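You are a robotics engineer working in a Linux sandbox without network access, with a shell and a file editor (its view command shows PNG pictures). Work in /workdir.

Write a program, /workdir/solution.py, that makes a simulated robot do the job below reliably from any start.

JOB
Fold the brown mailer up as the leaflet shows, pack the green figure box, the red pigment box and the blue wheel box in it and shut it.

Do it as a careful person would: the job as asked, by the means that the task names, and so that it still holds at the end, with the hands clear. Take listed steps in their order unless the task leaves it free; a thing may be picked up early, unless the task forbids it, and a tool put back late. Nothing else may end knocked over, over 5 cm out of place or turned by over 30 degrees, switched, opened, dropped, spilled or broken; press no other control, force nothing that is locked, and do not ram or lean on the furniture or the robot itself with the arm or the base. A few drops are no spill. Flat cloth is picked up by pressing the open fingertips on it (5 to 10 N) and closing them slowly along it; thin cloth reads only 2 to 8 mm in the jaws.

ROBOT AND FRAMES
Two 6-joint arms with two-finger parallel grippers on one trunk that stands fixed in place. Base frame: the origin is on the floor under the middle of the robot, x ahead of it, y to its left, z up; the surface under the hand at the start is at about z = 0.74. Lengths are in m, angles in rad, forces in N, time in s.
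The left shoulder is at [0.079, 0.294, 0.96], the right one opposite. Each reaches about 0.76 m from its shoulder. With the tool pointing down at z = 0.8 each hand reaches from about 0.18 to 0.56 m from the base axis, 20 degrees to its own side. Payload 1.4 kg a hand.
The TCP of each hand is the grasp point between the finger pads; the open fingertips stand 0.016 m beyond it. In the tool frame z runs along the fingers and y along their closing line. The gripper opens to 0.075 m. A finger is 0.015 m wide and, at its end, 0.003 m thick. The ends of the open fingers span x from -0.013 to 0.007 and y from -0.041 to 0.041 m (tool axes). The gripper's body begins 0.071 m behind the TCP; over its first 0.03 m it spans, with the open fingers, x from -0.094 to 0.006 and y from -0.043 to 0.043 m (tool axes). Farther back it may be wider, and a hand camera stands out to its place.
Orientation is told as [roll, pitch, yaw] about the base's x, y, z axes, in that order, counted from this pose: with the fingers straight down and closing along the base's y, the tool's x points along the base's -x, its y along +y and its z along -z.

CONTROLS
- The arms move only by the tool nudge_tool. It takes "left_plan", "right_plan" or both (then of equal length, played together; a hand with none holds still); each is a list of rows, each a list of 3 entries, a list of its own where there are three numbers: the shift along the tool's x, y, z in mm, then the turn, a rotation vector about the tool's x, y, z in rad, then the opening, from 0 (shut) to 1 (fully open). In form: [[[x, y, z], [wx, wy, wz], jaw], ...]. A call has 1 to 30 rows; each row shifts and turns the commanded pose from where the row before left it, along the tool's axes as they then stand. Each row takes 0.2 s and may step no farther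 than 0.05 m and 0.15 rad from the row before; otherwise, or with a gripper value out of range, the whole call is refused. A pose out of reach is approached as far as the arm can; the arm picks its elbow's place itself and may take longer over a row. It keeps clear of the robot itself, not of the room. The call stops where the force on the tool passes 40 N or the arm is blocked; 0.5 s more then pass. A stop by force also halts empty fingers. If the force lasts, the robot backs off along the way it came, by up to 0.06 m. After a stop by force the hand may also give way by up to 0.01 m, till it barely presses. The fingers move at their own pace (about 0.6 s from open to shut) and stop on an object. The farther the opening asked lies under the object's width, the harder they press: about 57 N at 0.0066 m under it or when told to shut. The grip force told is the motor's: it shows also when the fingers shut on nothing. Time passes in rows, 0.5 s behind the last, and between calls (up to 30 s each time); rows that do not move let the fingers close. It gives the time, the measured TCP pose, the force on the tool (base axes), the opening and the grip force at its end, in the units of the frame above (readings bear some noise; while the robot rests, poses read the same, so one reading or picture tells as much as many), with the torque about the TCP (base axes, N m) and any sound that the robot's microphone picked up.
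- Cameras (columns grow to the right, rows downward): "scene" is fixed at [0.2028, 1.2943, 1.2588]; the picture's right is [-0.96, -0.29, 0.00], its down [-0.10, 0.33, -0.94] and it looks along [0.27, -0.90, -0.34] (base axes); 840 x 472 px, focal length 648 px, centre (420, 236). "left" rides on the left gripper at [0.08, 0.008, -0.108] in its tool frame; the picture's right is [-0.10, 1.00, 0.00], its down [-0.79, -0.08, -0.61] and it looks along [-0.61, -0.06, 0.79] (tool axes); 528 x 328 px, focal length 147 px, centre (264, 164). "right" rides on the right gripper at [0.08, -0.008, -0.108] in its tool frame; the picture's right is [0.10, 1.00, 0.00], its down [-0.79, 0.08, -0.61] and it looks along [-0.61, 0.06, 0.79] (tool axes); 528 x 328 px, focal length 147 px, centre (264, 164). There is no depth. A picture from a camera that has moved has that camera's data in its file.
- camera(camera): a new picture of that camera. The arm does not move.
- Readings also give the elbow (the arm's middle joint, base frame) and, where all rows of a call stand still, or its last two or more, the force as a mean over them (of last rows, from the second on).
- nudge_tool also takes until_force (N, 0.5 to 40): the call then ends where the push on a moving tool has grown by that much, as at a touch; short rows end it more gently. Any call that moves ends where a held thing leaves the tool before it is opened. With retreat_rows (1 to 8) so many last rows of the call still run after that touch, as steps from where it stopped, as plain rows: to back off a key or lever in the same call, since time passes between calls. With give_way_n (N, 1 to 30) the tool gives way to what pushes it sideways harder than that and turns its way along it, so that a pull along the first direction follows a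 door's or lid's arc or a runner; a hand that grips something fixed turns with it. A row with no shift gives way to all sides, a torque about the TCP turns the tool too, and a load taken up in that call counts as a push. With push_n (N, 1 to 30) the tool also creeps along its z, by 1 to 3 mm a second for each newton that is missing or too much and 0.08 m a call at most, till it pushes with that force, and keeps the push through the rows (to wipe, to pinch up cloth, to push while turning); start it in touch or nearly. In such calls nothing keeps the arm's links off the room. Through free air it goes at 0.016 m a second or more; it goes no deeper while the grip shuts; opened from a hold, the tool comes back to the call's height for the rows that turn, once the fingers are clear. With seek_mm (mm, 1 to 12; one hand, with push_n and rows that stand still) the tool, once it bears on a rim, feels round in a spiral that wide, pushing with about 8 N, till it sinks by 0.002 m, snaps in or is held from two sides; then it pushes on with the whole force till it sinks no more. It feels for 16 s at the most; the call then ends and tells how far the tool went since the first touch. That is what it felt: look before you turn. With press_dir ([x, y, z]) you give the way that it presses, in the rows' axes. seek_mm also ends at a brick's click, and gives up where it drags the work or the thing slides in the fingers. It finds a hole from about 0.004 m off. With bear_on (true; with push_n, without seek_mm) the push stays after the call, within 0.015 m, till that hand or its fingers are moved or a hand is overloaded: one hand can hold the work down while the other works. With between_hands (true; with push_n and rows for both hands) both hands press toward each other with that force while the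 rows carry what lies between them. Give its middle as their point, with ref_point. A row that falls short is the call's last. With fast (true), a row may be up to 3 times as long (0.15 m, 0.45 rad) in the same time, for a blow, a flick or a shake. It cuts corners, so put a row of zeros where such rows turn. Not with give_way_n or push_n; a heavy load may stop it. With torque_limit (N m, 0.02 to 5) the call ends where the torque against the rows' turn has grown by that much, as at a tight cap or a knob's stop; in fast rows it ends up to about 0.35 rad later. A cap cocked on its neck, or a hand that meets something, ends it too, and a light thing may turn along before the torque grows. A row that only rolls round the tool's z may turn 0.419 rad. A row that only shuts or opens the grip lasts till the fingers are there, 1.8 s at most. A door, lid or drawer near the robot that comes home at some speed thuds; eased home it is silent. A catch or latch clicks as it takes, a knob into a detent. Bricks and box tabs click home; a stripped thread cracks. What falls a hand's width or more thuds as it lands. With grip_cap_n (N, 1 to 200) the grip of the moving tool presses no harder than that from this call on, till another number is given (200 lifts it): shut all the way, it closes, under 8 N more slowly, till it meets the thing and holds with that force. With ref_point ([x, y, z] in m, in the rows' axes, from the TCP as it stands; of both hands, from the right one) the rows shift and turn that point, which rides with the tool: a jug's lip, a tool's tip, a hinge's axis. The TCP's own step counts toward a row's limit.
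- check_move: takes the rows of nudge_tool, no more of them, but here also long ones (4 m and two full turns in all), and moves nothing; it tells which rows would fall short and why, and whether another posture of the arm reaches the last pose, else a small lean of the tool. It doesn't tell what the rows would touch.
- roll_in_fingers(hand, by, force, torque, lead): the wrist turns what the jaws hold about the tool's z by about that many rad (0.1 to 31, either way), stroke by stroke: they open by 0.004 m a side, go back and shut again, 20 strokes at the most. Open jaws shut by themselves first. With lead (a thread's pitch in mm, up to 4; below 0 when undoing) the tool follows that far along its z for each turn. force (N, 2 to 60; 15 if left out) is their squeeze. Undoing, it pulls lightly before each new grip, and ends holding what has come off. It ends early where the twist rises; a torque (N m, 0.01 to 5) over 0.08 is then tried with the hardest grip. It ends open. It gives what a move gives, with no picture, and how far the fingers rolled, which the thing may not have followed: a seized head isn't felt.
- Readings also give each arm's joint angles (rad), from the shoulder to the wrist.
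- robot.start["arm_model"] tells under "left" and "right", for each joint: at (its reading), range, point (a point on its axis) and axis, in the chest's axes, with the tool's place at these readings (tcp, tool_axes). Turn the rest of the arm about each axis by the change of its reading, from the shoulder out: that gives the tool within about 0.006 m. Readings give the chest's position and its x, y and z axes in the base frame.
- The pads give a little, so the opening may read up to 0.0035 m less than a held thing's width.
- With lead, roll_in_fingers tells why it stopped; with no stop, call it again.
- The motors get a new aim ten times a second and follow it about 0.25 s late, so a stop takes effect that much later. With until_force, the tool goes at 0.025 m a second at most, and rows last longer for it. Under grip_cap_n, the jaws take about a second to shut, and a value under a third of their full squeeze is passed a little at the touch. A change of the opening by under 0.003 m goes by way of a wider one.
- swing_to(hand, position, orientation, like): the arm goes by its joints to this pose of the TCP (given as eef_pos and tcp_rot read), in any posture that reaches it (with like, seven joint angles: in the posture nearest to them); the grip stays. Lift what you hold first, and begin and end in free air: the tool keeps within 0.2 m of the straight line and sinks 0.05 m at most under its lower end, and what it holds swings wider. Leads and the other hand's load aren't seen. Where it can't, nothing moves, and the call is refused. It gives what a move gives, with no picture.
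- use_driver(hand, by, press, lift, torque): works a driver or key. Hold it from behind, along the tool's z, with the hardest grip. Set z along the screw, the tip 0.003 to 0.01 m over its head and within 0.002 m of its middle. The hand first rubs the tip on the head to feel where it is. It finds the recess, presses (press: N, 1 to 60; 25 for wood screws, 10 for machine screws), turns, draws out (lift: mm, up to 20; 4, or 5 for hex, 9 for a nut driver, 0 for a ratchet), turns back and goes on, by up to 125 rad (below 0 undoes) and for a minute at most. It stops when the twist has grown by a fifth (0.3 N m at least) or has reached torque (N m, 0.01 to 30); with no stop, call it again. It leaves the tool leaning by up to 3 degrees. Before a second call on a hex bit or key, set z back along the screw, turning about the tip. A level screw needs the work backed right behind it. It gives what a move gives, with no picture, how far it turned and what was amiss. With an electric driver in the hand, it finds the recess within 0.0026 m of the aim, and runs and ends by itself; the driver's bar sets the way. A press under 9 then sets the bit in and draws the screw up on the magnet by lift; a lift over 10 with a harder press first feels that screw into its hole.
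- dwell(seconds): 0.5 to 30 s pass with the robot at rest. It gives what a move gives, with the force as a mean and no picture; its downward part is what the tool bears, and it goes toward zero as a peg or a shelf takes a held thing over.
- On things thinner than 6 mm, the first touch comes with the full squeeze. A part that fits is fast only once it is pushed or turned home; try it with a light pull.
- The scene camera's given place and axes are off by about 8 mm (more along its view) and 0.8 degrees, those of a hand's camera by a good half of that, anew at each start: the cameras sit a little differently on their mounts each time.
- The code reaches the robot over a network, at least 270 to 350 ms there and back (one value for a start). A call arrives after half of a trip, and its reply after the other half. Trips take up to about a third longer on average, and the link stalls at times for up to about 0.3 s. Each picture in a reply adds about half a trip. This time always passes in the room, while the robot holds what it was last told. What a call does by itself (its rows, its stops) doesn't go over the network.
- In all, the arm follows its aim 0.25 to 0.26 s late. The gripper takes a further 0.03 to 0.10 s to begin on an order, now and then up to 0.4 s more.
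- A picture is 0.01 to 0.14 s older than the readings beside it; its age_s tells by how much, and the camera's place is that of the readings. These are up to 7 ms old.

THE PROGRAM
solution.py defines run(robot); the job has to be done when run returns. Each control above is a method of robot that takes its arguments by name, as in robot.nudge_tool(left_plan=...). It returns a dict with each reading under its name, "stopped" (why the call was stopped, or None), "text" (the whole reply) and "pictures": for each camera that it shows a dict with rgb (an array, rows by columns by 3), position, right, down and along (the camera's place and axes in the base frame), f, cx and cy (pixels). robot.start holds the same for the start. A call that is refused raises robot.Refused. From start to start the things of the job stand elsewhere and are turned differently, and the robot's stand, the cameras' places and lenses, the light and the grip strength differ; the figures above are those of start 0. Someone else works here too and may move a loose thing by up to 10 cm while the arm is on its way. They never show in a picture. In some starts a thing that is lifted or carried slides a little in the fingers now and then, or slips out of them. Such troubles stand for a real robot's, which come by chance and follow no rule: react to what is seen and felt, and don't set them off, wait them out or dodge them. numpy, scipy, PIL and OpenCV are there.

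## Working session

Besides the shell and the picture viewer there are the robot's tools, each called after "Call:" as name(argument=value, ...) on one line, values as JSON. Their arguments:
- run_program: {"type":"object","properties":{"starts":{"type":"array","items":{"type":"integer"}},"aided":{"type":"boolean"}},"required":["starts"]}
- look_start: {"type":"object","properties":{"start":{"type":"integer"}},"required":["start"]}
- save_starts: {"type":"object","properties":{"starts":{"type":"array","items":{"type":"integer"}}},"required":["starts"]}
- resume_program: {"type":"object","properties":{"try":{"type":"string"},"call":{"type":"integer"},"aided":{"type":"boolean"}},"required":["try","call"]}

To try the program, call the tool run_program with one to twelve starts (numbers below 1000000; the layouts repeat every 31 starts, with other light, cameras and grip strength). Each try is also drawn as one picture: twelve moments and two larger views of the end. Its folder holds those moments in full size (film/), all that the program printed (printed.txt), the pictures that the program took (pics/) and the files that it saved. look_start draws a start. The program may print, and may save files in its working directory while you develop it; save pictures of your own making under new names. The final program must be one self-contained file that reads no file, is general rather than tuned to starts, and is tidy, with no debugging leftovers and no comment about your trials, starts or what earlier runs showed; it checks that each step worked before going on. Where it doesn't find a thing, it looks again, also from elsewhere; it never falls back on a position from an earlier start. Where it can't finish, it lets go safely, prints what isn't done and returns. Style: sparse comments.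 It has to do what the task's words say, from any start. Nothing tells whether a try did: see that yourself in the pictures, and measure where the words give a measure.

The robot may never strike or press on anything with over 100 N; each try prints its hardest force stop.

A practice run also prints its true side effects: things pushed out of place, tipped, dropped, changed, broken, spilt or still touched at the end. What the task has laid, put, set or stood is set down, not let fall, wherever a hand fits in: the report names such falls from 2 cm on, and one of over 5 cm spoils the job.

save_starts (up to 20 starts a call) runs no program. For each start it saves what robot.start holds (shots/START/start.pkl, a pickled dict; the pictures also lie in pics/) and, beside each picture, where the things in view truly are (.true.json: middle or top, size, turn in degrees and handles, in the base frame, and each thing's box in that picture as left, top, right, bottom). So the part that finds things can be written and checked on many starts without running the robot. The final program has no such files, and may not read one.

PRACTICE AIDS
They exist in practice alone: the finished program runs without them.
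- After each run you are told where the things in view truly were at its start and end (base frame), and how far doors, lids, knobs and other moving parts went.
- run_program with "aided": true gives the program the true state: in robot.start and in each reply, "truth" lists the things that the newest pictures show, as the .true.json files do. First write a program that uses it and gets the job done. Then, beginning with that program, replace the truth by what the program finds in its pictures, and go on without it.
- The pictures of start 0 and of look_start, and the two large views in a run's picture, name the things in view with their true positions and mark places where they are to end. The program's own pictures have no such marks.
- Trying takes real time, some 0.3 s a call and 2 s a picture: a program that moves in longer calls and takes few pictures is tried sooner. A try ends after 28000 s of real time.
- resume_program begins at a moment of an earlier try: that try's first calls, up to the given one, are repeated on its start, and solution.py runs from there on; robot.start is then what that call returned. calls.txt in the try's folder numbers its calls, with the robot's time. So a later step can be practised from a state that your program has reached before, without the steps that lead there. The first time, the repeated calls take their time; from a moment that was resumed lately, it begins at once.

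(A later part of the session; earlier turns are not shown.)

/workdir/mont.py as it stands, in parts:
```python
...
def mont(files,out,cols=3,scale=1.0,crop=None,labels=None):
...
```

View /workdir/runs/120_start124/film.png

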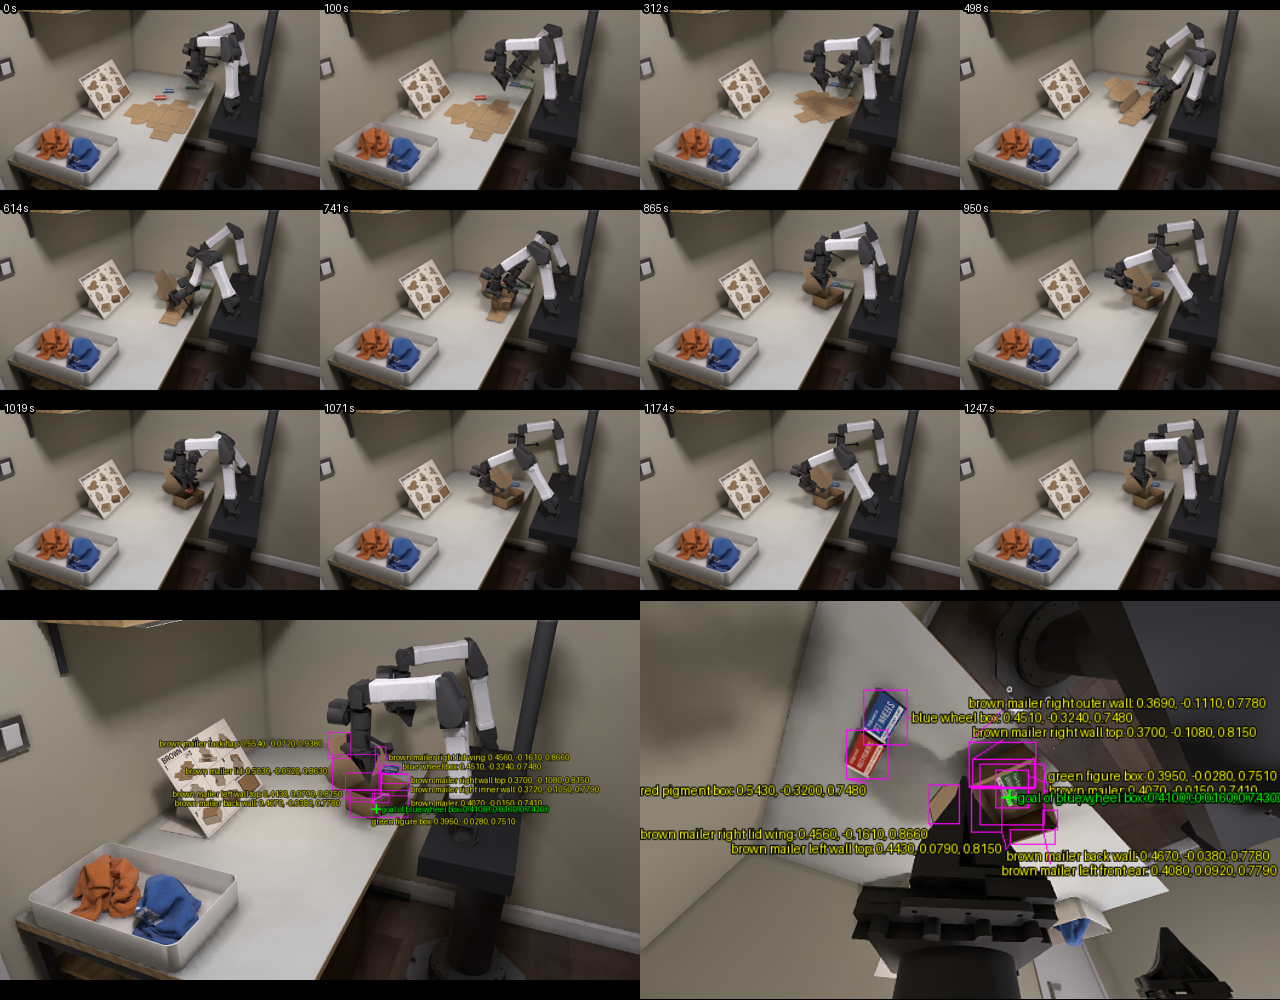

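```bash
cd /workdir && wc -l src/*.py && cat src/rig.py src/track.py
```

```text
    92 src/body.py
    92 src/card.py
    24 src/clear.py
   117 src/dev.py
   107 src/dev0.py
    56 src/dev1.py
    12 src/dev2.py
   376 src/fold.py
    86 src/kin.py
    43 src/pack.py
   239 src/prep.py
   153 src/rig.py
   242 src/see.py
   147 src/shut.py
    62 src/steps.py
   121 src/track.py
  1969 total


STIFFNESS = vec(80, 80, 80, 13, 13, 13)
PLAY = vec(0.003, 0.012, 0.007, 0.006, 0.006, 0.0045)
FLEX = vec(0, 0.0007, 0.0018, 0.006, 0, 0)
OTHER = {"left": "right", "right": "left"}
REST = {hand: Pose(vec(0.36, 0.04 + 0.26 * SIDE[hand], 0.98), rot("z", -35 * SIDE[hand]) @ DOWN) for hand in HANDS}


class Trouble(Exception):
    """A step did not go as planned."""


def weight_torques(hand, q):
    p, R, joints, axes = forward_kinematics(hand, q)
    masses = [(1.3, (joints[1] + joints[2]) / 2, 2), (1.0, (joints[2] + joints[3]) / 2, 3),
              (0.45, joints[4] + SIDE[hand] * axes[4] * 0.05, 4), (0.4, joints[4], 5),
              (0.6, joints[4] + R[:, 2] * 0.075, 6), (0.08, p + R @ vec(0.06, 0, -0.11), 6)]
    return sum(-9.8 * mass * np.cross(axes, at - joints)[:, 2] * (np.arange(6) < count) for mass, at, count in masses)


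class Arm:
    """One arm's aim, its last command and the offsets of its joints."""

    def __init__(self, hand):
        self.hand, self.offsets, self.play, self.torques = hand, np.zeros(6), np.zeros(6), np.zeros(6)
        self.q = self.gap = self.felt = self.aim = self.command = self.anchored = None

    def read(self, reply):
        R = Rot.from_euler("xyz", reply[self.hand + "_tcp_rot"]).as_matrix() @ DOWN
        self.q = inverse_kinematics(self.hand, vec(*reply[self.hand + "_eef_pos"]), R)[0]
        self.gap, self.felt = reply[self.hand + "_finger_gap"], vec(*reply[self.hand + "_wrist_force"])

    def skew(self, q):
        """True joint angles less the readings."""
        return self.offsets + FLEX * (weight_torques(self.hand, q) - self.torques)

    @property
    def pose(self):
        return Pose.of(self.hand, self.q + self.skew(self.q), min(self.gap / 0.075, 1.0))

    def recalibrate(self, offsets):
        self.aim = Pose.of(self.hand, self.aim.joints(self.hand) + offsets - self.offsets, self.aim.jaw)
        self.offsets = offsets

    def relax(self):
        self.torques, self.play = np.zeros(6), np.zeros(6)
        self.aim = self.pose.but(jaw=self.aim.jaw) if self.aim else self.pose
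        self.command, self.anchored = forward_kinematics(self.hand, self.q)[:2], False

    def row_to(self, pose):
        """The row that takes the soft joints to this pose and lets them exert its load."""
        q = pose.joints(self.hand)
        _, _, joints, axes = forward_kinematics(self.hand, q)
        self.torques = np.cross(axes, pose.tip - joints) @ pose.force + axes @ pose.moment
        self.play = np.clip(self.play + 2 * (q - self.aim.joints(self.hand)), -PLAY, PLAY)
        (p, R), self.aim = self.command, pose
        self.command = forward_kinematics(self.hand, q - self.skew(q) + self.play + self.torques / STIFFNESS)[:2]
        return [((self.command[0] - p) @ R * 1000).tolist(), turn_between(R, self.command[1]).tolist(), float(np.clip(pose.jaw, 0, 1))]


def rows_between(a, b, step):
    load = np.linalg.norm(b.force - a.force) / 60 + np.linalg.norm(b.moment - a.moment) / 13
    return int(max(np.linalg.norm(b.tip - a.tip) * 1000 / step, (np.linalg.norm(turn_between(a.R, b.R)) + 2 * load) / 0.115)) + 1


class Rig:
    """Both arms, moved in true coordinates."""

    def __init__(self, robot):
        self.robot, self.arms, self.clicks = robot, {hand: Arm(hand) for hand in HANDS}, 0
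        self.read(robot.start)
        for arm in self.arms.values():
            arm.relax()

    def read(self, reply):
        self.clicks += str(reply.get("heard")).count("click")
        for arm in self.arms.values():
            arm.read(reply)

    def anchor(self, hand):
        """Gives the present command as an absolute one, since rows are only relative. Needs free air."""
        arm = self.arms[hand]
        if not arm.anchored:
            p, R = arm.command
            orientation = Rot.from_matrix(R @ DOWN).as_euler("xyz")
            self.read(self.robot.swing_to(hand=hand, position=p.tolist(), orientation=orientation.tolist()))
            arm.anchored = True

    def move(self, goals, step=30, patience=3, **options):
        """Takes each named hand through its poses, in step with the other, by at most step mm a row."""
        goals = {hand: poses if isinstance(poses, list) else [poses] for hand, poses in goals.items()}
        paths = {hand: [self.arms[hand].aim] for hand in goals}
        for i in range(max(map(len, goals.values()))):
            legs = {hand: (paths[hand][-1], poses[min(i, len(poses) - 1)]) for hand, poses in goals.items()}
            count = max(rows_between(a, b, step) for a, b in legs.values())
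            for hand, (a, b) in legs.items():
                paths[hand] += [a.toward(b, (k + 1) / count) for k in range(count)]
        for hand, path in paths.items():
            if min(pose.margin(hand) for pose in path[1:]) < min(0.03, path[0].margin(hand) - 0.01):
                raise Trouble(f"a pose is out of the {hand} arm's reach")
        for i in range(1, max(map(len, paths.values())), 30):
            plans = {hand + "_plan": [self.arms[hand].row_to(pose) for pose in path[i:i + 30]] for hand, path in paths.items()}
            reply = self.robot.nudge_tool(**plans, **options)
            self.read(reply)
            if reply["stopped"] or "out of reach" in reply["text"]:
                aims = {hand: arm.aim for hand, arm in self.arms.items()}
                for arm in self.arms.values():
                    arm.relax()
                # Card that gives way between the jaws stops a call too; the callers check their holds themselves.
                loose = re.search(r"row (\d+).*left the tool", str(reply["stopped"]))
                if reply["stopped"] and not (loose and patience):
                    raise Trouble(reply["stopped"])
                if patience:
                    done = i + (int(loose[1]) if loose else 30)
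                    left = {hand: path[done:] or path[-1:] for hand, path in paths.items()}
                    return self.move({**aims, **left}, step, patience - 1, **options)
                if any(np.linalg.norm(arm.pose.tip - aims[hand].tip) > 0.02 for hand, arm in self.arms.items()):
                    raise Trouble("an arm fell short")

    def travel(self, hand, goal, mailer):
        """Goes to the goal by the roomiest of a few ways round the mailer and the other arm."""
        start, other = self.arms[hand].aim.raised(0), arm_points(OTHER[hand], self.arms[OTHER[hand]].aim)

        def room(pose):
            found = clearances(hand, pose, mailer, other)
            return {**found, "table": found["table"] - 18, "trunk": 4 * (found["trunk"] - 24)}

        def spare(pose):
            """Room beyond what is asked, which is less near an end of the way that is tight itself."""
            if pose.margin(hand) < 0.04:
                return -1000
            return min(gap - min(20, *(gaps[name] - 2 + 200 * (name in PANELS) * np.linalg.norm(pose.tip - tip) for tip, gaps in ends))
                       for name, gap in room(pose).items())

        def by_joints(stops):
            path = []
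            for a, b in zip(stops, stops[1:]):
                qa, qb = a.joints(hand), b.joints(hand)
                shares = np.linspace(0, 1, int(max(rows_between(a, b, 24), np.abs(qb - qa).max() / 0.1) * 1.1) + 2)[1:]
                path += [Pose.of(hand, qa + (qb - qa) * k, a.jaw + (b.jaw - a.jaw) * k) for k in shares]
            return path

        ends, best = [(pose.tip, room(pose)) for pose in (start, goal)], (-np.inf, [goal])
        for stops in ([], [start.backed(40), goal.backed(40)], [start.raised(50), goal.raised(50)],
                      [start.backed(60), goal.raised(60)], [start.raised(60), goal.backed(60)],
                      [start.raised(110), goal.raised(110)], [start.backed(90), goal.backed(90)],
                      [start.backed(70), REST[hand], goal.backed(70)], [start.raised(90), REST[hand], goal.raised(90)]):
            if best[0] < 0 and all(pose.margin(hand) > 0.04 for pose in stops + [goal]):
                path = by_joints([start] + stops + [goal])
                best = max(best, (min(map(spare, path)), path), key=lambda way: way[0])
        self.move({hand: best[1]}, step=42)
        self.anchor(hand)


ARM_SPREAD = np.repeat([0.012, 0.03, 0.004, 0.007], 3)
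CAMERA_SLOTS = {"left": slice(0, 12), "right": slice(12, 24), "scene": slice(24, 30)}
MAILER_SLOTS, CREASE_SLOTS = slice(30, 36), slice(36, 36 + len(PANELS))
VIEW_SLACK = np.repeat([0.001, 0.003], 3)


def moved_by(crease):
    return [crease] + [name for child, panel in PANELS.items() if panel[0] == crease for name in moved_by(child)]


MOVED = np.array([[name in moved_by(crease) and crease != "base" for crease in PANELS] for name in PANELS])


class Cell(Rig):
    """The arms, the cameras' errors and the mailer, estimated together from the card's edges in the pictures."""

    def __init__(self, robot):
        super().__init__(robot)
        self.mailer, self.errors, self.support = None, np.zeros(30), 0.0
        self.locked, self.holds, self.packed, self.picked_at = set(), {}, [], None
        self.covariance = np.diag(np.r_[ARM_SPREAD, ARM_SPREAD, [0.01] * 3, [0.015] * 3, [1] * 6] ** 2)

    def picture(self, name):
        view = View(name, self.robot.camera(camera=name)["pictures"][name])
        if name in HANDS:
            arm = self.arms[name]
            view.mount(arm.q, arm.skew(arm.q) - arm.offsets)
        view.correct(self.errors[CAMERA_SLOTS[name]])
        for hand, arm in self.arms.items():
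            view.hide_arm(hand, arm.pose)
        view.balance()
        return view

    def expect(self, mailer, mm=5, degrees=3, tilt=0.01):
        """Takes this as the mailer's state, give or take so much."""
        self.mailer = mailer
        self.covariance[MAILER_SLOTS], self.covariance[:, MAILER_SLOTS] = 0, 0
        spread = np.r_[vec(mm, mm, tilt * 2) / 1000, np.radians([tilt, tilt, degrees])]
        self.covariance[MAILER_SLOTS, MAILER_SLOTS] = np.diag(spread ** 2)

    def fit(self, views, reaches, give=0.01, learn=False):
        """Refines the mailer's pose and its creases (by about give degrees), and with learn the cameras' errors too."""
        start = self.mailer
        spread = np.r_[np.radians([0.01 if name in self.locked else give for name in PANELS]), np.tile(VIEW_SLACK, len(views))]
        prior = block_diag(np.linalg.inv(self.covariance), np.diag(spread ** -2))
        slack = [slice(CREASE_SLOTS.stop + 6 * i, CREASE_SLOTS.stop + 6 * i + 6) for i in range(len(views))]
        x, frames = np.zeros(len(prior)), start.frames()
        for view in views:
            view.correct(self.errors[CAMERA_SLOTS[view.name]])
        for reach in reaches:
            matches = [match_edges(view, frames, reach) for view in views]
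            for _ in range(3):
                normal, slope, good = prior.copy(), prior @ x, []
                pivots = carry(frames, np.arange(len(PANELS)), CREASE_POINT)
                hinges = np.einsum("nij,nj->ni", frames[1], CREASE_AXIS)
                for view, own, (panels, flat, pixels, out, weight) in zip(views, slack, matches):
                    points = carry(frames, panels, flat)
                    miss, pull = ((view.project(points) - pixels) * out).sum(1), view.gradient(points, out)
                    J = np.zeros((len(points), len(x)))
                    J[:, own] = -np.hstack([pull, np.cross(points - view.p, pull)])
                    J[:, CAMERA_SLOTS[view.name]] = J[:, own] @ view.sensitivity
                    J[:, MAILER_SLOTS] = np.hstack([pull, np.cross(points - self.mailer.origin, pull)])
                    J[:, CREASE_SLOTS] = (np.cross(points, pull) @ hinges.T + pull @ np.cross(pivots, hinges).T) * MOVED[panels]
                    good += list((weight > 0) & (np.abs(miss) < 1.5))
                    weight = weight / (1 + (4 * miss / reach) ** 2) * (3 / reach) ** 2
                    normal += J.T @ (J * weight[:, None])
                    slope += J.T @ (weight * miss)
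                x = x - np.linalg.solve(normal, slope)
                angles = {name: start.angles[name] + np.degrees(d) for name, d in zip(PANELS, x[CREASE_SLOTS])}
                self.mailer = Mailer(start.origin + x[30:33], turn(x[33:36]) @ start.axes, angles)
                frames = self.mailer.frames()
                for view, own in zip(views, slack):
                    view.correct((self.errors + x[:30])[CAMERA_SLOTS[view.name]], x[own])
        self.support = sum(good) / (len(good) + 10)
        if learn and self.support > 0.6:
            self.errors, self.covariance = self.errors + x[:30], np.linalg.inv(normal)[:36, :36]
            for hand, arm in self.arms.items():
                arm.recalibrate(self.errors[CAMERA_SLOTS[hand]][:6])
        elif learn:
            self.mailer = start
        return self.support

    def scan(self, views, crease, low, high):
        expected = self.mailer.angles[crease]
        options = [self.mailer.folded({crease: angle}) for angle in np.arange(low, high + 1, 3)]
        self.mailer = max(options, key=lambda mailer: agreement(views, mailer) - 0.01 * abs(mailer.angles[crease] - expected))

    def search(self, views, creases):
        """Finds the mailer again by its outline, after it has been moved or has sprung open."""
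        best = self.mailer
        for scale in (4, 4, 2, 2, 1, 1):
            for way in vec((0.004, 0, 0), (0, 0.004, 0), (0, 0, 1.5)) * scale:
                best = max((Mailer.at(*(best.place + way * k), best.angles) for k in range(-5, 6)), key=partial(coverage, views))
            for crease, span in creases.items():
                angles = np.clip(best.angles[crease] + 2 * scale * vec(0, -1, 1, -2, 2, -4, 4), *span)
                best = max((best.folded({crease: angle}) for angle in angles), key=partial(coverage, views))
        return best

    def observe(self, cameras, creases=(), mm=5, degrees=3, tilt=0.01, options=()):
        """Measures the mailer anew, from the best of the options; creases gives the ranges of those that may have moved far."""
        views, expected = [self.picture(name) for name in cameras], self.mailer

        def refine(guess, spread):
            self.expect(guess, spread, degrees, tilt)
            self.fit(views, (20, 12, 8, 5) if spread > 8 else (8, 5), give=3)
            for crease in list(creases) * min(len(creases), 2):
                self.scan(views, crease, *creases[crease])
            support = self.fit(views, (5, 3, 3), give=5)
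            return agreement(views, self.mailer), support, self.mailer

        fits = [refine(option, mm) for option in options or [expected]]
        if max(support for _, support, _ in fits) < 0.7:
            self.mailer = expected
            fits.append(refine(self.search(views, dict(creases)), 5))
        _, self.support, self.mailer = max(fits, key=lambda fit: fit[0])
        if self.support < 0.45:
            self.mailer = expected
            raise Trouble("the mailer does not look as expected")
        return self.mailer
```

```bash
cd /workdir && cat runs/120_start124/printed.txt; tail -150 runs/120_start124/calls.txt | cut -c1-110 | head -90
```

```text
Could not pack the boxes: the mailer does not look as expected
Could not pack the boxes: the mailer does not look as expected
Could not pack the boxes: the mailer does not look as expected
Could not pack the boxes: the mailer does not look as expected
Not done: pack the boxes; fold the lid's wings and tuck flap; shut the lid
392 892.2 s camera
393 893.7 s nudge_tool
394 894.1 s camera
395 899.0 s nudge_tool
396 899.4 s camera
397 903.7 s nudge_tool
398 904.0 s camera
399 908.7 s nudge_tool
400 913.5 s nudge_tool
401 916.7 s nudge_tool
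402 917.1 s camera
403 917.6 s camera
404 925.3 s nudge_tool
405 928.0 s nudge_tool
406 930.7 s nudge_tool
407 932.5 s nudge_tool
408 935.2 s nudge_tool
409 938.9 s nudge_tool
410 940.2 s nudge_tool
411 941.4 s nudge_tool
412 941.8 s camera
413 942.3 s camera
414 942.9 s camera
415 948.8 s nudge_tool
416 949.1 s camera
417 949.6 s camera
418 953.2 s nudge_tool
419 956.9 s nudge_tool
420 957.3 s camera
421 957.8 s camera
422 962.1 s nudge_tool
423 963.4 s nudge_tool
424 964.7 s nudge_tool
425 967.6 s nudge_tool
426 968.0 s camera
427 968.5 s camera
428 972.5 s nudge_tool
429 976.1 s nudge_tool
430 977.6 s nudge_tool
431 979.0 s nudge_tool
432 982.3 s nudge_tool
433 985.8 s nudge_tool
434 989.3 s nudge_tool
435 989.6 s camera
436 990.2 s camera
437 994.8 s nudge_tool
438 995.1 s camera
439 1000.1 s nudge_tool
440 1000.5 s camera
441 1005.3 s nudge_tool
442 1005.7 s camera
443 1010.4 s nudge_tool
444 1015.1 s nudge_tool
445 1018.2 s nudge_tool
446 1018.6 s camera
447 1019.1 s camera
448 1027.0 s nudge_tool
449 1029.7 s nudge_tool
450 1032.3 s nudge_tool
451 1034.2 s nudge_tool
452 1036.9 s nudge_tool
453 1040.6 s nudge_tool
454 1041.9 s nudge_tool
455 1043.1 s nudge_tool
456 1043.5 s camera
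457 1044.0 s camera
458 1044.6 s camera
459 1051.2 s nudge_tool
460 1051.6 s camera
461 1052.1 s camera
462 1055.7 s nudge_tool
463 1059.4 s nudge_tool
464 1059.8 s camera
465 1060.3 s camera
466 1064.7 s nudge_tool
467 1066.0 s nudge_tool
468 1067.2 s nudge_tool
469 1070.1 s nudge_tool
470 1070.5 s camera
471 1071.0 s camera
472 1075.1 s nudge_tool
473 1078.7 s nudge_tool
474 1080.2 s nudge_tool
475 1081.7 s nudge_tool
476 1084.9 s nudge_tool
477 1088.9 s nudge_tool
478 1092.4 s nudge_tool
479 1092.8 s camera
480 1093.3 s camera
481 1098.0 s nudge_tool
```

View /workdir/runs/120_start125/film.png

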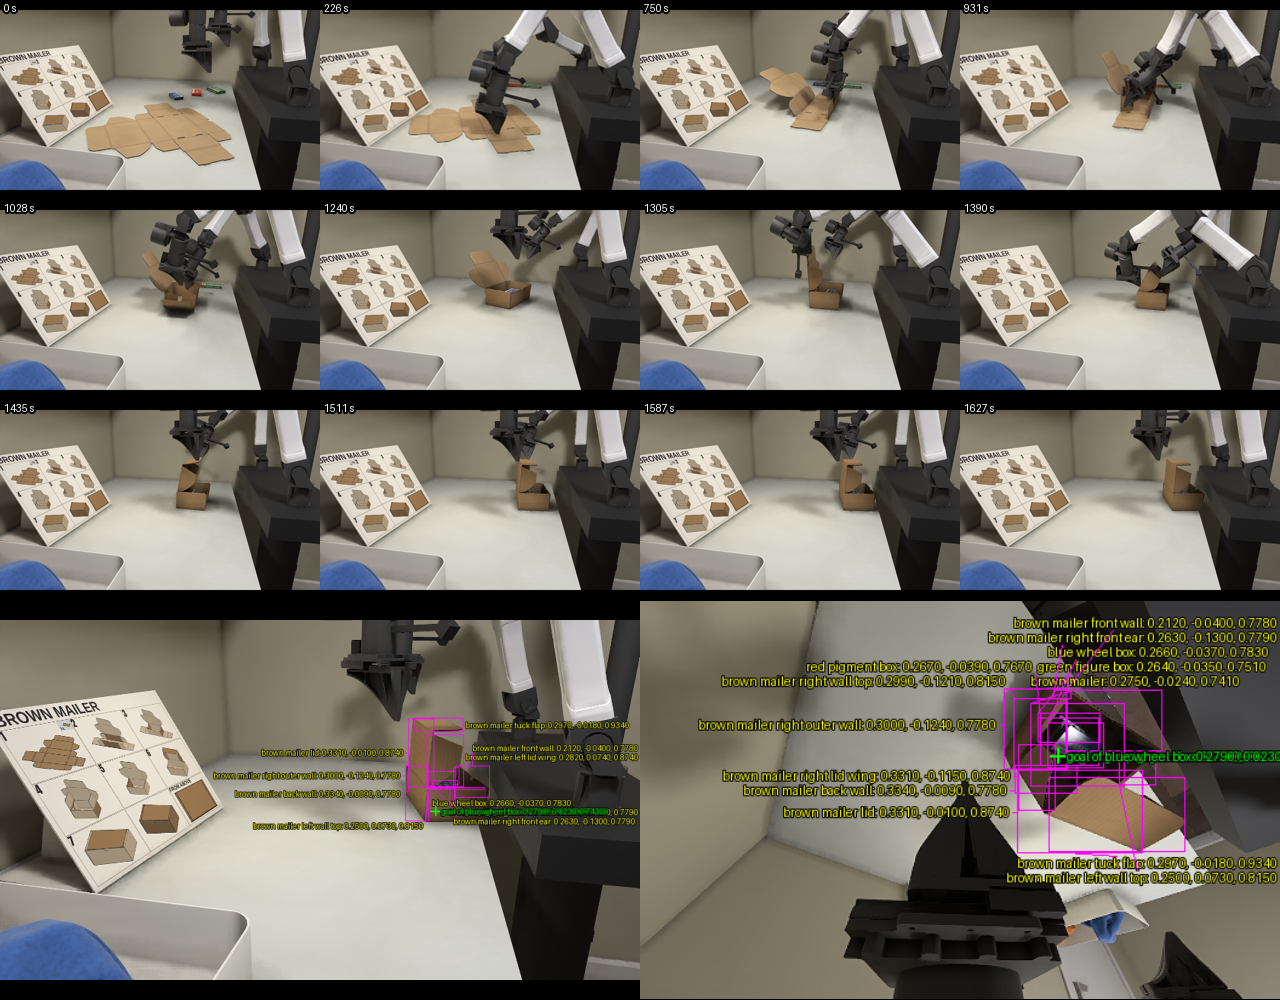

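```bash
cd /workdir && cat runs/120_start125/printed.txt; ls runs/120_start125/pics | tail -60 | tr '\n' ' '; cat src/dev.py; cat x; cat last.py
```

```text
Could not slide the mailer into reach: a pose is out of the left arm's reach
Could not shut the lid: the tuck flap did not bend under
Could not shut the lid: an arm fell short
Could not shut the lid: the mailer does not look as expected
Could not shut the lid: the mailer does not look as expected
Not done: shut the lid
680_scene.json 680_scene.png 683_right.json 683_right.png 684_scene.json 684_scene.png 693_left.json 693_left.png 694_right.json 694_right.png 695_scene.json 695_scene.png 714_scene.json 714_scene.png 715_left.json 715_left.png 716_right.json 716_right.png 718_left.json 718_left.png 719_scene.json 719_scene.png 722_right.json 722_right.png 723_scene.json 723_scene.png 726_right.json 726_right.png 727_scene.json 727_scene.png 736_left.json 736_left.png 737_right.json 737_right.png 738_scene.json 738_scene.png 745_scene.json 745_scene.png 746_left.json 746_left.png 747_right.json 747_right.png 749_left.json 749_left.png 750_scene.json 750_scene.png 753_right.json 753_right.png 754_scene.json 754_scene.png 757_right.json 757_right.png 758_scene.json 758_scene.png 767_left.json 767_left.png 768_right.json 768_right.png 769_scene.json 769_scene.png 

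import pickle, sys, time, traceback, base64
def fm(a,n=0): return ','.join(f'{x:.{n}f}' for x in a)
def short(n): return ''.join(w[0] for w in n.split())
class Spy:
    def __init__(s,robot):
        s.robot=robot;s.start=robot.start;s.Refused=robot.Refused;s.n=RESUME[0] if RESUME else 0;s.T={};s.at=dict.fromkeys(PANELS,-9);s.out=open('log.txt','w');s.marks={};s.views=[];s.calls=[];s.note(s.start);s.dry='hq' in robot.__dict__;s.cell=None;s.last={};s.quiet=0
    def note(s,r):
        s.seen=[]
        for t in r.get('truth') or []: n=t['name'].replace('brown mailer ','');s.T[n]=t;s.at[n]=s.n;s.seen.append(n)
        s.t=r.get('t',getattr(s,'t',0))
    def say(s,*a): print(*a,file=s.out,flush=True)
    def truth(s):
        if s.dry: b=s.robot.d.body('brown mailer');R=b.xmat.reshape(3,3).copy();return Mailer(b.xpos-R[:,2]*.0014,R,{n:t['now'] for n,t in s.T.items() if 'now' in t})
        m=s.T.get('brown mailer');return m and Mailer.at(*m['centre'][:2],m['yaw'],{n:t['now'] for n,t in s.T.items() if 'now' in t})
    def changes(s):
        m=s.T.get('brown mailer');o=[]
        if not m: return ''
        now={short(n):vec(t['now']) for n,t in s.T.items() if 'now' in t};now['M']=vec(*vec(*m['centre'][:2])*1000,m['yaw'],m['tilt'])
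        now.update({n[:3].upper():vec(*vec(*t['centre'])*1000,t['yaw'],t.get('tilt',0)) for n,t in s.T.items() if n in BOXES})
            if np.abs(v-s.last.get(k,0)).max()>1.9: s.last[k]=v;o.append(k+':'+fm(v))
        return ' '.join(o)
    def __getattr__(s,k):
        def call(**kw):
            r=getattr(s.robot,k)(**kw);s.n+=1;s.note(r)
            if k!='camera':
                s.calls.append((s.n,{k:v for k,v in r.items() if k!='pictures'},{h:tuple(a.aim) for h,a in s.cell.arms.items()}))
                for l in r['text'].split('\n'):
                    if not l.startswith(('t:','left_','right_','chest','left joints','right joints','stops so far')) and 'as was asked' not in l: s.say(' TXT',l[:200])
            return r
        return call
def say(*a): spy.say(*a)
def mark(name):
    c=spy.cell;M=c.mailer
    st=dict(cell={k:v for k,v in c.__dict__.items() if k not in('robot','arms','mailer','picked_at')},M=M and (M.origin,M.axes,M.angles),arms={h:{**a.__dict__,'aim':tuple(a.aim)} for h,a in c.arms.items()},T=spy.T)
    spy.marks[name]=(spy.n,pickle.dumps(st));say('==',name,spy.n,f't{spy.t}')
    if spy.dry: pickle.dump((spy.robot.state(),spy.marks[name]),open(name+'.mark','wb'))
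def digest(tag):
    T=spy.truth() or spy.cell.mailer
    if T: now={short(n):a for n,a in T.angles.items()};say('##',tag,fm(T.place*[1e3,1e3,1]),*[f'{k}:{a:.0f}' for k,a in now.items() if abs(a-spy.seen_angles.get(k,0))>3]);spy.seen_angles=now
def chain(c,first=0,last=99,tries=4):
    globals()['ATTEMPTS']=tries
    for i,(_,s) in list(enumerate(STEPS))[first:last]:
        ok=attempt(c,_,s);digest(i)
        if not ok: return say('## FAILED')
        mark(str(i+1))
import builtins
def print(*a,**k):
    if not k and sys.exc_info()[1]: report(sys.exc_info()[1])
    else: builtins.print(*a,**k)
def report(e):
    say('TROUBLE',spy.n,str(e)[:90],*[f.name for f in traceback.extract_tb(e.__traceback__) if f.name not in('move','wrapped')][2:]);digest('t')
def marked(name):
    f=globals()[name]
    def wrapped(c,*a,**k):
        tag=name+''.join(x[0] for x in a if isinstance(x,str))
        while tag in spy.marks: tag+='+'
        mark(tag);return f(c,*a,**k)
    globals()[name]=wrapped
for _n in 'hold_back fold_ear raise_side hook_front roll_side take_stock hold_tuck bend_tuck'.split(): marked(_n)
Spy.seen_angles={}
def where():
    f=sys._getframe(2)
    while f.f_code.co_name in('travel','rest','move'): f=f.f_back
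    return f.f_code.co_name[:12]
_move=Rig.move
def move(c,goals,*a,**k):
    tr=sys._getframe(1).f_code.co_name=='travel'
    if SPLIT and not tr and where() in SPLIT and any(isinstance(g,list) for g in goals.values()):
        G={h:g if isinstance(g,list) else [g] for h,g in goals.items()}
        for i in range(max(map(len,G.values()))): move(c,{h:g[min(i,len(g)-1)] for h,g in G.items()},*a,**k)
        return
    try: _move(c,goals,*a,**k)
    finally:
        ch=spy.changes();M=c.mailer
        if M and (ch or not tr and not spy.quiet):
            say(where(),*[f"{h[0].upper()}{fm((a.pose.tip-M.origin)@M.axes*1000)} e{fm((a.pose.tip-a.aim.tip)@M.axes*1000)} F{fm(a.felt@M.axes)}"+(f" g{a.gap*1000:.2g}" if a.gap>.0003 else '') for h,a in c.arms.items() if h in goals],ch)
Rig.move=move
_picture=Cell.picture
def picture(c,name):
    if spy.dry: spy.camera(camera=name);return None
    v=_picture(c,name);M=c.mailer
    spy.views.append(dict(locked=set(c.locked),n=spy.n,fn=where(),T=dict(spy.T),seen=spy.seen,errors=c.errors,cov=c.covariance.copy(),M=M and (M.origin,M.axes,M.angles),v={**{k:x for k,x in v.__dict__.items() if k not in('log','hidden')}},arms={h:tuple(a.pose) for h,a in c.arms.items()}));return v
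Cell.picture=picture
def dry_patches():
    G=globals()
    def fit(c,*a,**k): c.mailer=spy.truth();c.support=1;return 1
    Cell.fit=fit;Cell.scan=lambda *a,**k:None;G['find_blank']=lambda v:spy.truth();G['find_box']=lambda v,n,floor=0:vec(*spy.T[n]['centre'][:2],spy.T[n]['yaw'])
def check(c):
    T=spy.truth()
    if T and not spy.dry: say(' est-true',fm((c.mailer.place-T.place)*[1e3,1e3,1],1),*[f'{short(n)}{c.mailer.angles.get(n,0)-a:+.0f}' for n,a in T.angles.items() if abs(c.mailer.angles.get(n,0)-a)>5 and spy.at[n]>spy.n-3],f's{c.support:.2f}')
_observe=Cell.observe;CHEAT=0
def observe(c,cams,*a,**k):
    _observe(c,cams,*a,**k);check(c)
    if not spy.dry: spy.views[-1]['obs']=(len(cams),a,{n:[m.__dict__ for m in x] if n=='options' else x for n,x in k.items()},where())
    if CHEAT and spy.truth(): c.mailer=c.mailer.folded({n:x for n,x in spy.truth().angles.items() if abs(x-c.mailer.angles.get(n,0))>8 and spy.at[n]>spy.n-len(cams)})
    return c.mailer
Cell.observe=observe
job=globals().get('run')
def run(robot):
    global spy
    spy=Spy(robot);c=spy.cell=Cell(spy)
    if spy.dry: dry_patches()
    st=getattr(robot,'botstate',None) if spy.dry else RESUME and base64.b64decode(RESUME[1])
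    if st:
        st=pickle.loads(st);c.mailer=st['M'] and Mailer(*st['M']);spy.T={**st['T'],**spy.T};c.__dict__.update(st['cell'])
        for h,a in st['arms'].items(): c.arms[h].__dict__.update({**a,'aim':Pose(*a['aim'])})
        for h,a in st.get('aims',{}).items(): c.arms[h].row_to(Pose(*a))
    elif spy.dry: c.mailer=spy.truth()
    say('start',spy.changes())
    try: main(c)
    except (Trouble,robot.Refused) as e: say('TROUBLE',str(e)[:150],[f.name+':'+str(f.lineno) for f in traceback.extract_tb(e.__traceback__)][1:-2])
    except Exception: say(repr(sys.exc_info()[1]),[f.name+':'+str(f.lineno) for f in traceback.extract_tb(sys.exc_info()[2])][1:])
    mark('end');pickle.dump(spy.marks,open('marks.pkl','wb'))
    if not spy.dry: pickle.dump(spy.views,open('views.pkl','wb'));pickle.dump(spy.calls,open('calls.pkl','wb'))
#!/usr/bin/env python
"""./x 'body of main(c)' [-r RUN:mark] [-s fn,fn] [-d dry args...]"""
import sys,os,glob,pickle,base64
a=sys.argv[1:];dry=a[a.index('-d')+1:] if '-d' in a else None;a=a[:a.index('-d')] if dry is not None else a;R=None
if '-r' in a:
    run,m=a[a.index('-r')+1].split(':');d=glob.glob(f'runs/{run}*')[0];m,*at=m.split('@');n,st=pickle.load(open(d+'/marks.pkl','rb'))[m]
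    if at:
        n=int(at[0]);s=pickle.loads(st);s['aims']=[x[2] for x in pickle.load(open(d+'/calls.pkl','rb')) if x[0]<=n][-1];st=pickle.dumps(s)
    R=(n,base64.b64encode(st));print('resume',d[5:],n)
S=[s[:12] for s in a[a.index('-s')+1].split(',')] if '-s' in a else []
src=''.join(open(f'src/{f}.py').read() for f in open('parts').read().split()+['dev'])
open('solution.py','w').write(src+f'RESUME={R}\nSPLIT={S}\ndef main(c):\n    '+a[0].replace('\n','\n    ')+'\n')
if dry is not None: os.execvp('python',['python','dry.py']+dry)
import sys,glob,os
from mont import *
import argparse
ap=argparse.ArgumentParser();ap.add_argument('-r',default='');ap.add_argument('-c',default='scene');ap.add_argument('-s',type=float,default=1);ap.add_argument('-n',type=int,default=3);ap.add_argument('-crop',default='');ap.add_argument('-i',default='1:');ap.add_argument('-q',action='store_true');ap.add_argument('-o',default='a')
a=ap.parse_args()
d=sorted(glob.glob(f'runs/{a.r}*'),key=lambda p:int(p.split('/')[1].split('_')[0]))[-1];print(d)
if not a.q and os.path.exists(d+'/log.txt'): print(open(d+'/log.txt').read())
fs=sorted(glob.glob(f'{d}/film/*.png')) if a.c=='film' else sorted(glob.glob(f'{d}/pics/*{a.c}.png'),key=lambda p:int(os.path.basename(p).split('_')[0]))
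fs=eval(f'fs[{a.i}]') if ':' in a.i else [fs[int(i)] for i in a.i.split(',')]
mont(fs,f'v/{a.o}.png',a.n,a.s,eval(a.crop) if a.crop else None,labels=[os.path.basename(f) for f in fs])
```

```bash
cd /workdir && ls runs/120_start125/pics/*.png | sed 's/.*\///' | sort -n | tail -62 | head -34 | tr '\n' ' '; sed -n 630,700p runs/120_start125/calls.txt | awk '{printf "%s:%s:%s ", $1,$2,substr($4,1,1)}'; cat mont.py
```

```text
601_right.png 603_right.png 604_scene.png 610_left.png 611_scene.png 616_left.png 617_scene.png 619_left.png 620_scene.png 626_right.png 627_scene.png 632_right.png 633_scene.png 638_left.png 639_scene.png 642_right.png 643_scene.png 652_left.png 653_right.png 654_scene.png 657_left.png 658_right.png 659_scene.png 662_left.png 663_right.png 664_scene.png 671_scene.png 672_left.png 673_right.png 675_left.png 676_scene.png 679_right.png 680_scene.png 683_right.png 630:1409.0:c 631:1409.6:c 632:1410.1:c 633:1416.4:n 634:1416.7:c 635:1417.3:c 636:1422.5:n 637:1426.0:n 638:1426.3:c 639:1426.9:c 640:1430.8:n 641:1434.1:n 642:1434.5:c 643:1435.0:c 644:1441.1:n 645:1445.2:n 646:1449.7:n 647:1451.5:n 648:1452.6:n 649:1453.9:n 650:1454.9:n 651:1456.0:n 652:1456.4:c 653:1456.9:c 654:1457.5:c 655:1462.7:n 656:1464.4:n 657:1465.7:n 658:1466.8:n 659:1467.9:n 660:1469.0:n 661:1470.0:n 662:1471.1:n 663:1472.2:n 664:1473.3:n 665:1476.0:n 666:1479.7:n 667:1480.8:s 668:1483.5:n 669:1488.0:n 670:1489.1:s 671:1490.4:n 672:1491.7:n 673:1492.0:c 674:1492.6:c 675:1493.2:c 676:1501.9:n 677:1502.3:c 678:1502.8:c 679:1507.7:n 680:1510.6:n 681:1510.9:c 682:1511.5:c 683:1515.2:n 684:1518.3:n 685:1518.7:c 686:1519.2:c 687:1525.5:n 688:1529.6:n 689:1533.7:n 690:1535.6:n 691:1537.0:n 692:1538.3:n 693:1539.7:n 694:1541.0:n 695:1541.3:c 696:1541.9:c 697:1542.4:c 698:1548.4:n 699:1552.1:n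 700:1554.6:n import cv2,sys,numpy as np
def mont(files,out,cols=3,scale=1.0,crop=None,labels=None):
    ims=[]
    for i,f in enumerate(files):
        im=cv2.imread(f) if isinstance(f,str) else f
        if crop: im=im[crop[1]:crop[3],crop[0]:crop[2]]
        im=cv2.resize(im,None,fx=scale,fy=scale,interpolation=cv2.INTER_CUBIC if scale>1 else cv2.INTER_AREA)
        l=labels[i] if labels else (f if isinstance(f,str) else '')
        cv2.putText(im,l[-32:],(3,14),0,0.45,(0,255,255),1)
        ims.append(im)
    h=max(i.shape[0] for i in ims);w=max(i.shape[1] for i in ims)
    cols=min(cols,len(ims));rows=(len(ims)+cols-1)//cols
    o=np.zeros((rows*h,cols*w,3),np.uint8)
    for i,im in enumerate(ims): o[i//cols*h:i//cols*h+im.shape[0],i%cols*w:i%cols*w+im.shape[1]]=im
    cv2.imwrite(out,o)
```

```bash
cd /workdir && python -c "
from mont import *
d='runs/120_start125/pics/'
ims=[]
for f in '642_right 639_scene 643_scene 652_left 653_right 654_scene 662_left 663_right 664_scene'.split():
    im=cv2.imread(d+f+'.png')
    if 'scene' in f: im=cv2.resize(im[80:300,330:684],(528,328))
    ims.append(im)
mont(ims,'v/a.png',3)"
```

```text
(no output)
```

View /workdir/v/a.png

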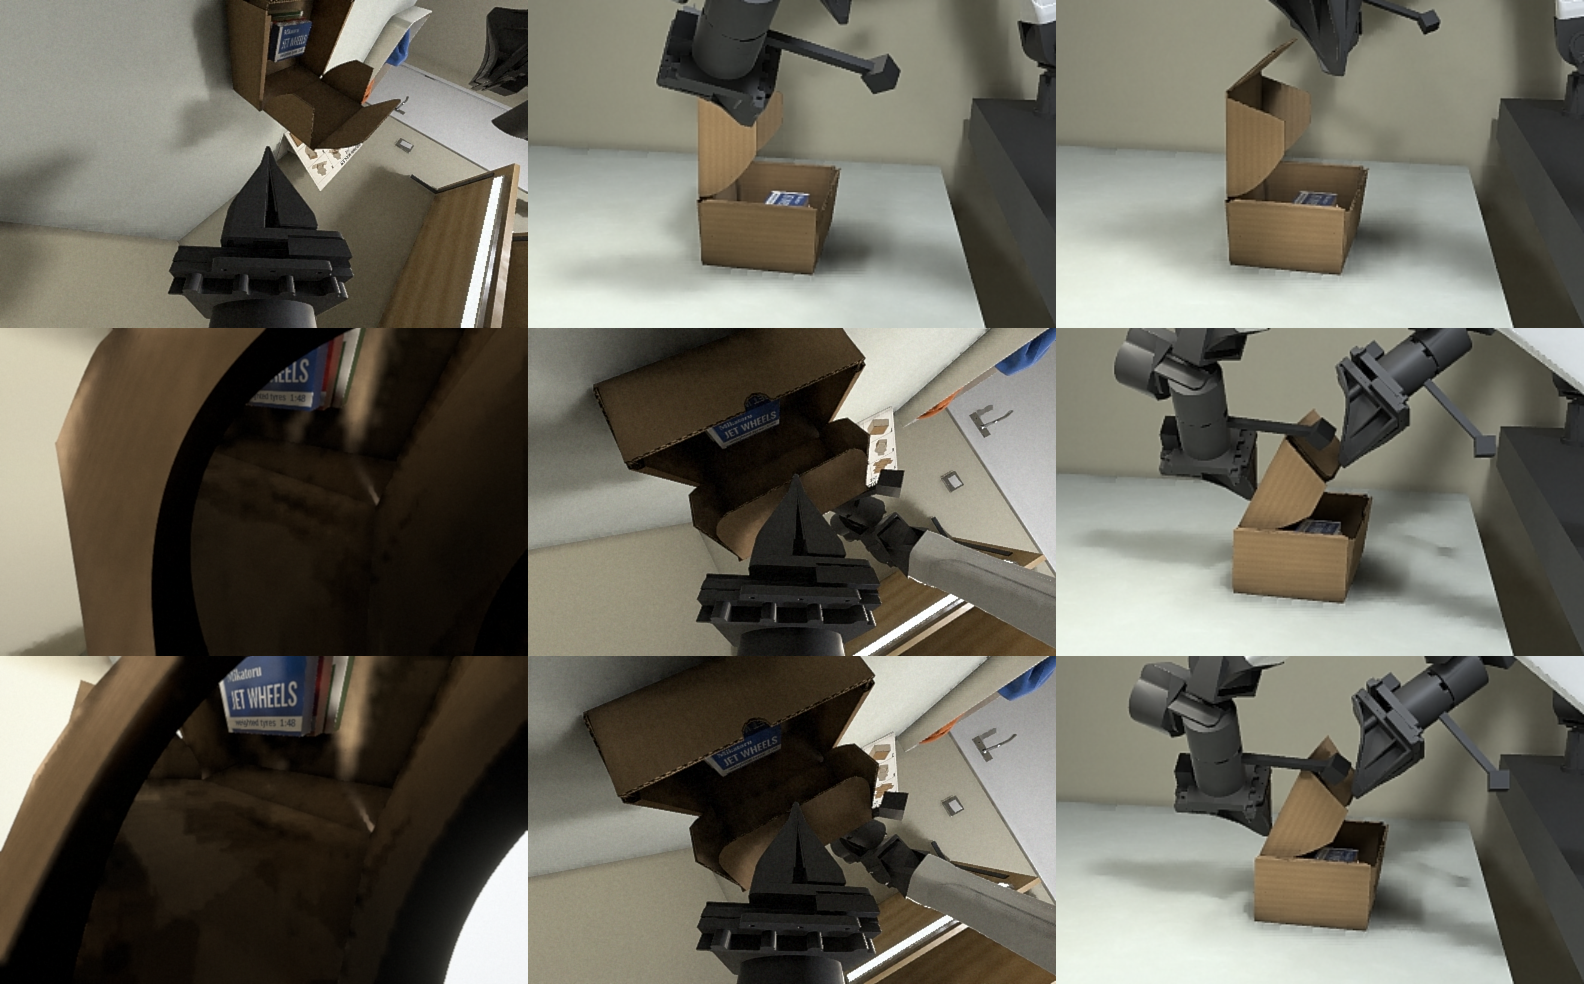

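```bash
cd /workdir && ls runs/120_start124/pics/*.png | sed 's/.*\///' | sort -n | awk -F_ '$1>385 && $1<460' | tr '\n' ' '; cat src/see.py | sed -n 1,140p
```

```text
386_scene.png 404_left.png 405_scene.png 413_right.png 414_scene.png 416_right.png 418_right.png 419_scene.png 421_right.png 425_right.png 426_scene.png 429_right.png 431_right.png 433_right.png 435_right.png 439_right.png 440_scene.png 449_scene.png 450_left.png 451_right.png 453_left.png 454_scene.png 457_right.png 458_scene.png 

BALL = np.array([unit((x, y, z)) for x in (-1, 0, 1) for y in (-1, 0, 1) for z in (-1, 0, 1) if x or y or z])


class View:
    """A picture with the camera's pose; R's columns are the picture's right, down and along."""

    def __init__(self, name, picture):
        self.name, self.rgb = name, picture["rgb"]
        self.given = vec(*picture["position"]), np.column_stack([picture[k] for k in ("right", "down", "along")])
        self.p, self.R = self.given
        self.q, self.sensitivity = None, np.eye(6)
        self.f, self.centre = picture["f"], vec(picture["cx"], picture["cy"]) - 0.5
        self.log = np.log(cv2.GaussianBlur(self.rgb.astype(np.float32), (0, 0), 0.6) + 6)
        self.hidden, self.evidence = np.zeros(self.rgb.shape[:2], np.uint8), None

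    def mount(self, q, flex):
        p, R, _, _ = forward_kinematics(self.name, q)
        self.q, self.given = q + flex, ((self.p - p) @ R, R.T @ self.R)

    def correct(self, errors, slack=np.zeros(6)):
        """Places the camera for these errors of its joints and its mount."""
        p, R = self.given[0] + errors[-6:-3], turn(errors[-3:]) @ self.given[1]
        if self.q is not None:
            tcp, tool, joints, axes = forward_kinematics(self.name, self.q + errors[:6])
            p, R = tcp + tool @ p, tool @ R
            self.sensitivity = np.hstack([np.hstack([np.cross(axes, p - joints), axes]).T, block_diag(tool, tool)])
        self.p, self.R = p + slack[:3], turn(slack[3:]) @ R

    def gradient(self, points, directions):
        """How each point's pixel moves along its direction as the point moves."""
        local = (points - self.p) @ self.R
        deeper = -(directions * local[:, :2]).sum(1) / local[:, 2]
        return np.column_stack([directions, deeper]) * self.f / local[:, 2:] @ self.R.T

    def project(self, points):
        local = (points - self.p) @ self.R
        return self.centre + self.f * local[..., :2] / np.maximum(local[..., 2:], 1e-4)

    def sample(self, image, pixels, outside=0.0):
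        if not len(pixels):
            return np.zeros(pixels.shape[:-1] + image.shape[2:])
        flat = np.clip(pixels, -9, 4000).astype(np.float32).reshape(len(pixels), -1, 2)
        values = cv2.remap(image, flat, None, cv2.INTER_LINEAR, borderValue=[outside] * 3)
        return values.reshape(pixels.shape[:-1] + image.shape[2:])

    def hide_arm(self, hand, pose):
        own = hand == self.name
        for points, radius in arm_parts(hand, pose)[:-2 if own else None]:
            skin = (points[:, None] + BALL * (radius + (0.003 if own else 0.009))).reshape(-1, 3)
            skin = skin[(skin - self.p) @ self.R[:, 2] > 0.01]
            if len(skin):
                cv2.fillConvexPoly(self.hidden, cv2.convexHull(self.project(skin).astype(np.int32)), 1)

    def balance(self):
        """Takes out the colour cast: the table is the least red of the large bright areas under the hands."""
        grid = np.stack(np.meshgrid(np.arange(0.2, 0.8, 0.01), np.arange(-0.45, 0.55, 0.01), [TABLE]), -1).reshape(-1, 3)
        pixels = self.project(grid)
        colours = self.sample(cv2.blur(self.log, (5, 5)), pixels)[self.sample(self.hidden, pixels, 1) == 0]
        if len(colours) < 50:
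            colours = self.log[::8, ::8].reshape(-1, 3)
        colours = colours[colours[:, 1] > np.percentile(colours[:, 1], 90) - 0.8]
        warmth = colours[:, 0] - colours[:, 2]
        self.log = self.log - np.median(colours[warmth < np.percentile(warmth, 10) + 0.12], axis=0).astype(np.float32)
        coarse = cv2.blur(self.log, (3, 3))[::2, ::2]
        self.evidence = (2 * cardness(coarse) - 1) * (1 - darkness(coarse)) * (self.hidden[::2, ::2] == 0)


def darkness(colour):
    return np.clip((-1.6 - colour[..., 0]) / 0.3, 0, 1)


def cardness(colour):
    """1 for the card's brown, 0 for table, wall, robot and boxes; takes balanced log colours."""
    red, yellow = colour[..., 0] - colour[..., 1], colour[..., 1] - colour[..., 2]
    return np.clip(np.minimum.reduce([(red - 0.08) / 0.07, (0.52 - red) / 0.1, (yellow - 0.08) / 0.08, 1 - darkness(colour)]), 0, 1)


def outline_samples():
    """Points along every panel's edges: panel number, flat point, outward normal, panel across a crease or -1."""
    rows = []
    for i, (_, _, _, outline) in enumerate(PANELS.values()):
        corners = np.array(outline, float)
        for a, b in zip(corners, np.roll(corners, -1, 0)):
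            count = int(np.linalg.norm(b - a) / 7)
            normal = unit([b[1] - a[1], a[0] - b[0]])
            for k in range(count):
                point = a + (b - a) * (k + 0.5) / count
                notch, tab = point[1] < -130 and abs(point[0]) < 16, abs(point[0]) > 253 and 16 < abs(point[1]) < 48
                if not notch and not tab:
                    across = [j for j in range(len(PANELS)) if beyond(j, point + normal * 0.3) < 0]
                    rows.append((i, *point, *normal, across[0] if across else -1))
    rows = np.array(rows)
    pad = ((0, 0), (0, 1))
    return rows[:, 0].astype(int), np.pad(rows[:, 1:3], pad) / 1000, np.pad(rows[:, 3:5], pad), rows[:, 5].astype(int)


EDGE_PANEL, EDGE_POINT, EDGE_NORMAL, EDGE_ACROSS = outline_samples()


def first_hit(frames, eye, points):
    """For rays from the eye through the points: the share of the way at which each meets card, and which panel."""
    nearest, which = np.full(len(points), np.inf), np.full(len(points), -1)
    for i, (p, R) in enumerate(zip(*frames)):
        start, ray = (eye - p) @ R, (points - eye) @ R
        share = (np.sign(start[2]) * 0.0015 - start[2]) / (ray[:, 2] + 1e-12)
        hit = (share > 0) & (share < nearest) & (beyond(i, (start[:2] + ray[:, :2] * share[:, None]) * 1000) < 0.3)
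        nearest[hit], which[hit] = share[hit], i
    return nearest, which


def carry(frames, panels, flat):
    return frames[0][panels] + np.einsum("nij,nj->ni", frames[1][panels], flat)


def visible_edges(view, frames):
    """Edge samples that the view should show: panel, flat point, pixel, outward normal, whether no card lies behind."""
    normals = frames[1][EDGE_PANEL, :, 2]
    sight = view.p - carry(frames, EDGE_PANEL, EDGE_POINT)
    facing = (sight * normals).sum(1) / np.linalg.norm(sight, axis=1)
    flat = EDGE_POINT + np.outer(np.sign(facing), (0, 0, 0.0015))
    points = carry(frames, EDGE_PANEL, flat)
    pixels = view.project(points)
    along = view.project(carry(frames, EDGE_PANEL, flat + np.cross(EDGE_NORMAL, (0, 0, 0.001)))) - pixels
    inward = view.project(carry(frames, EDGE_PANEL, flat - EDGE_NORMAL * 0.001)) - pixels
    out = along[:, ::-1] * (1, -1) / (np.linalg.norm(along, axis=1)[:, None] + 1e-9)
    out *= -np.sign((out * inward).sum(1))[:, None]
    bent = (EDGE_ACROSS < 0) | ((normals * frames[1][EDGE_ACROSS, :, 2]).sum(1) < 0.8)
    keep = bent & (np.abs(facing) > 0.15) & (first_hit(frames, view.p, points)[0] > 0.985)
    for shift in (-4, 4):
        keep &= view.sample(view.hidden, pixels + out * shift, 1) == 0
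    rays = np.column_stack([(pixels + out * 3 - view.centre)[keep] / view.f, np.ones(keep.sum())]) @ view.R.T
    alone = first_hit(frames, view.p, view.p + rays)[1] < 0
    return EDGE_PANEL[keep], flat[keep], pixels[keep], out[keep], alone


def edge_profiles(view, pixels, out, alone, reach):
    """How much each place within reach pixels across a predicted edge looks like the end of a card face."""
    steps = np.arange(-reach - 3, reach + 3.1, 0.5)
```

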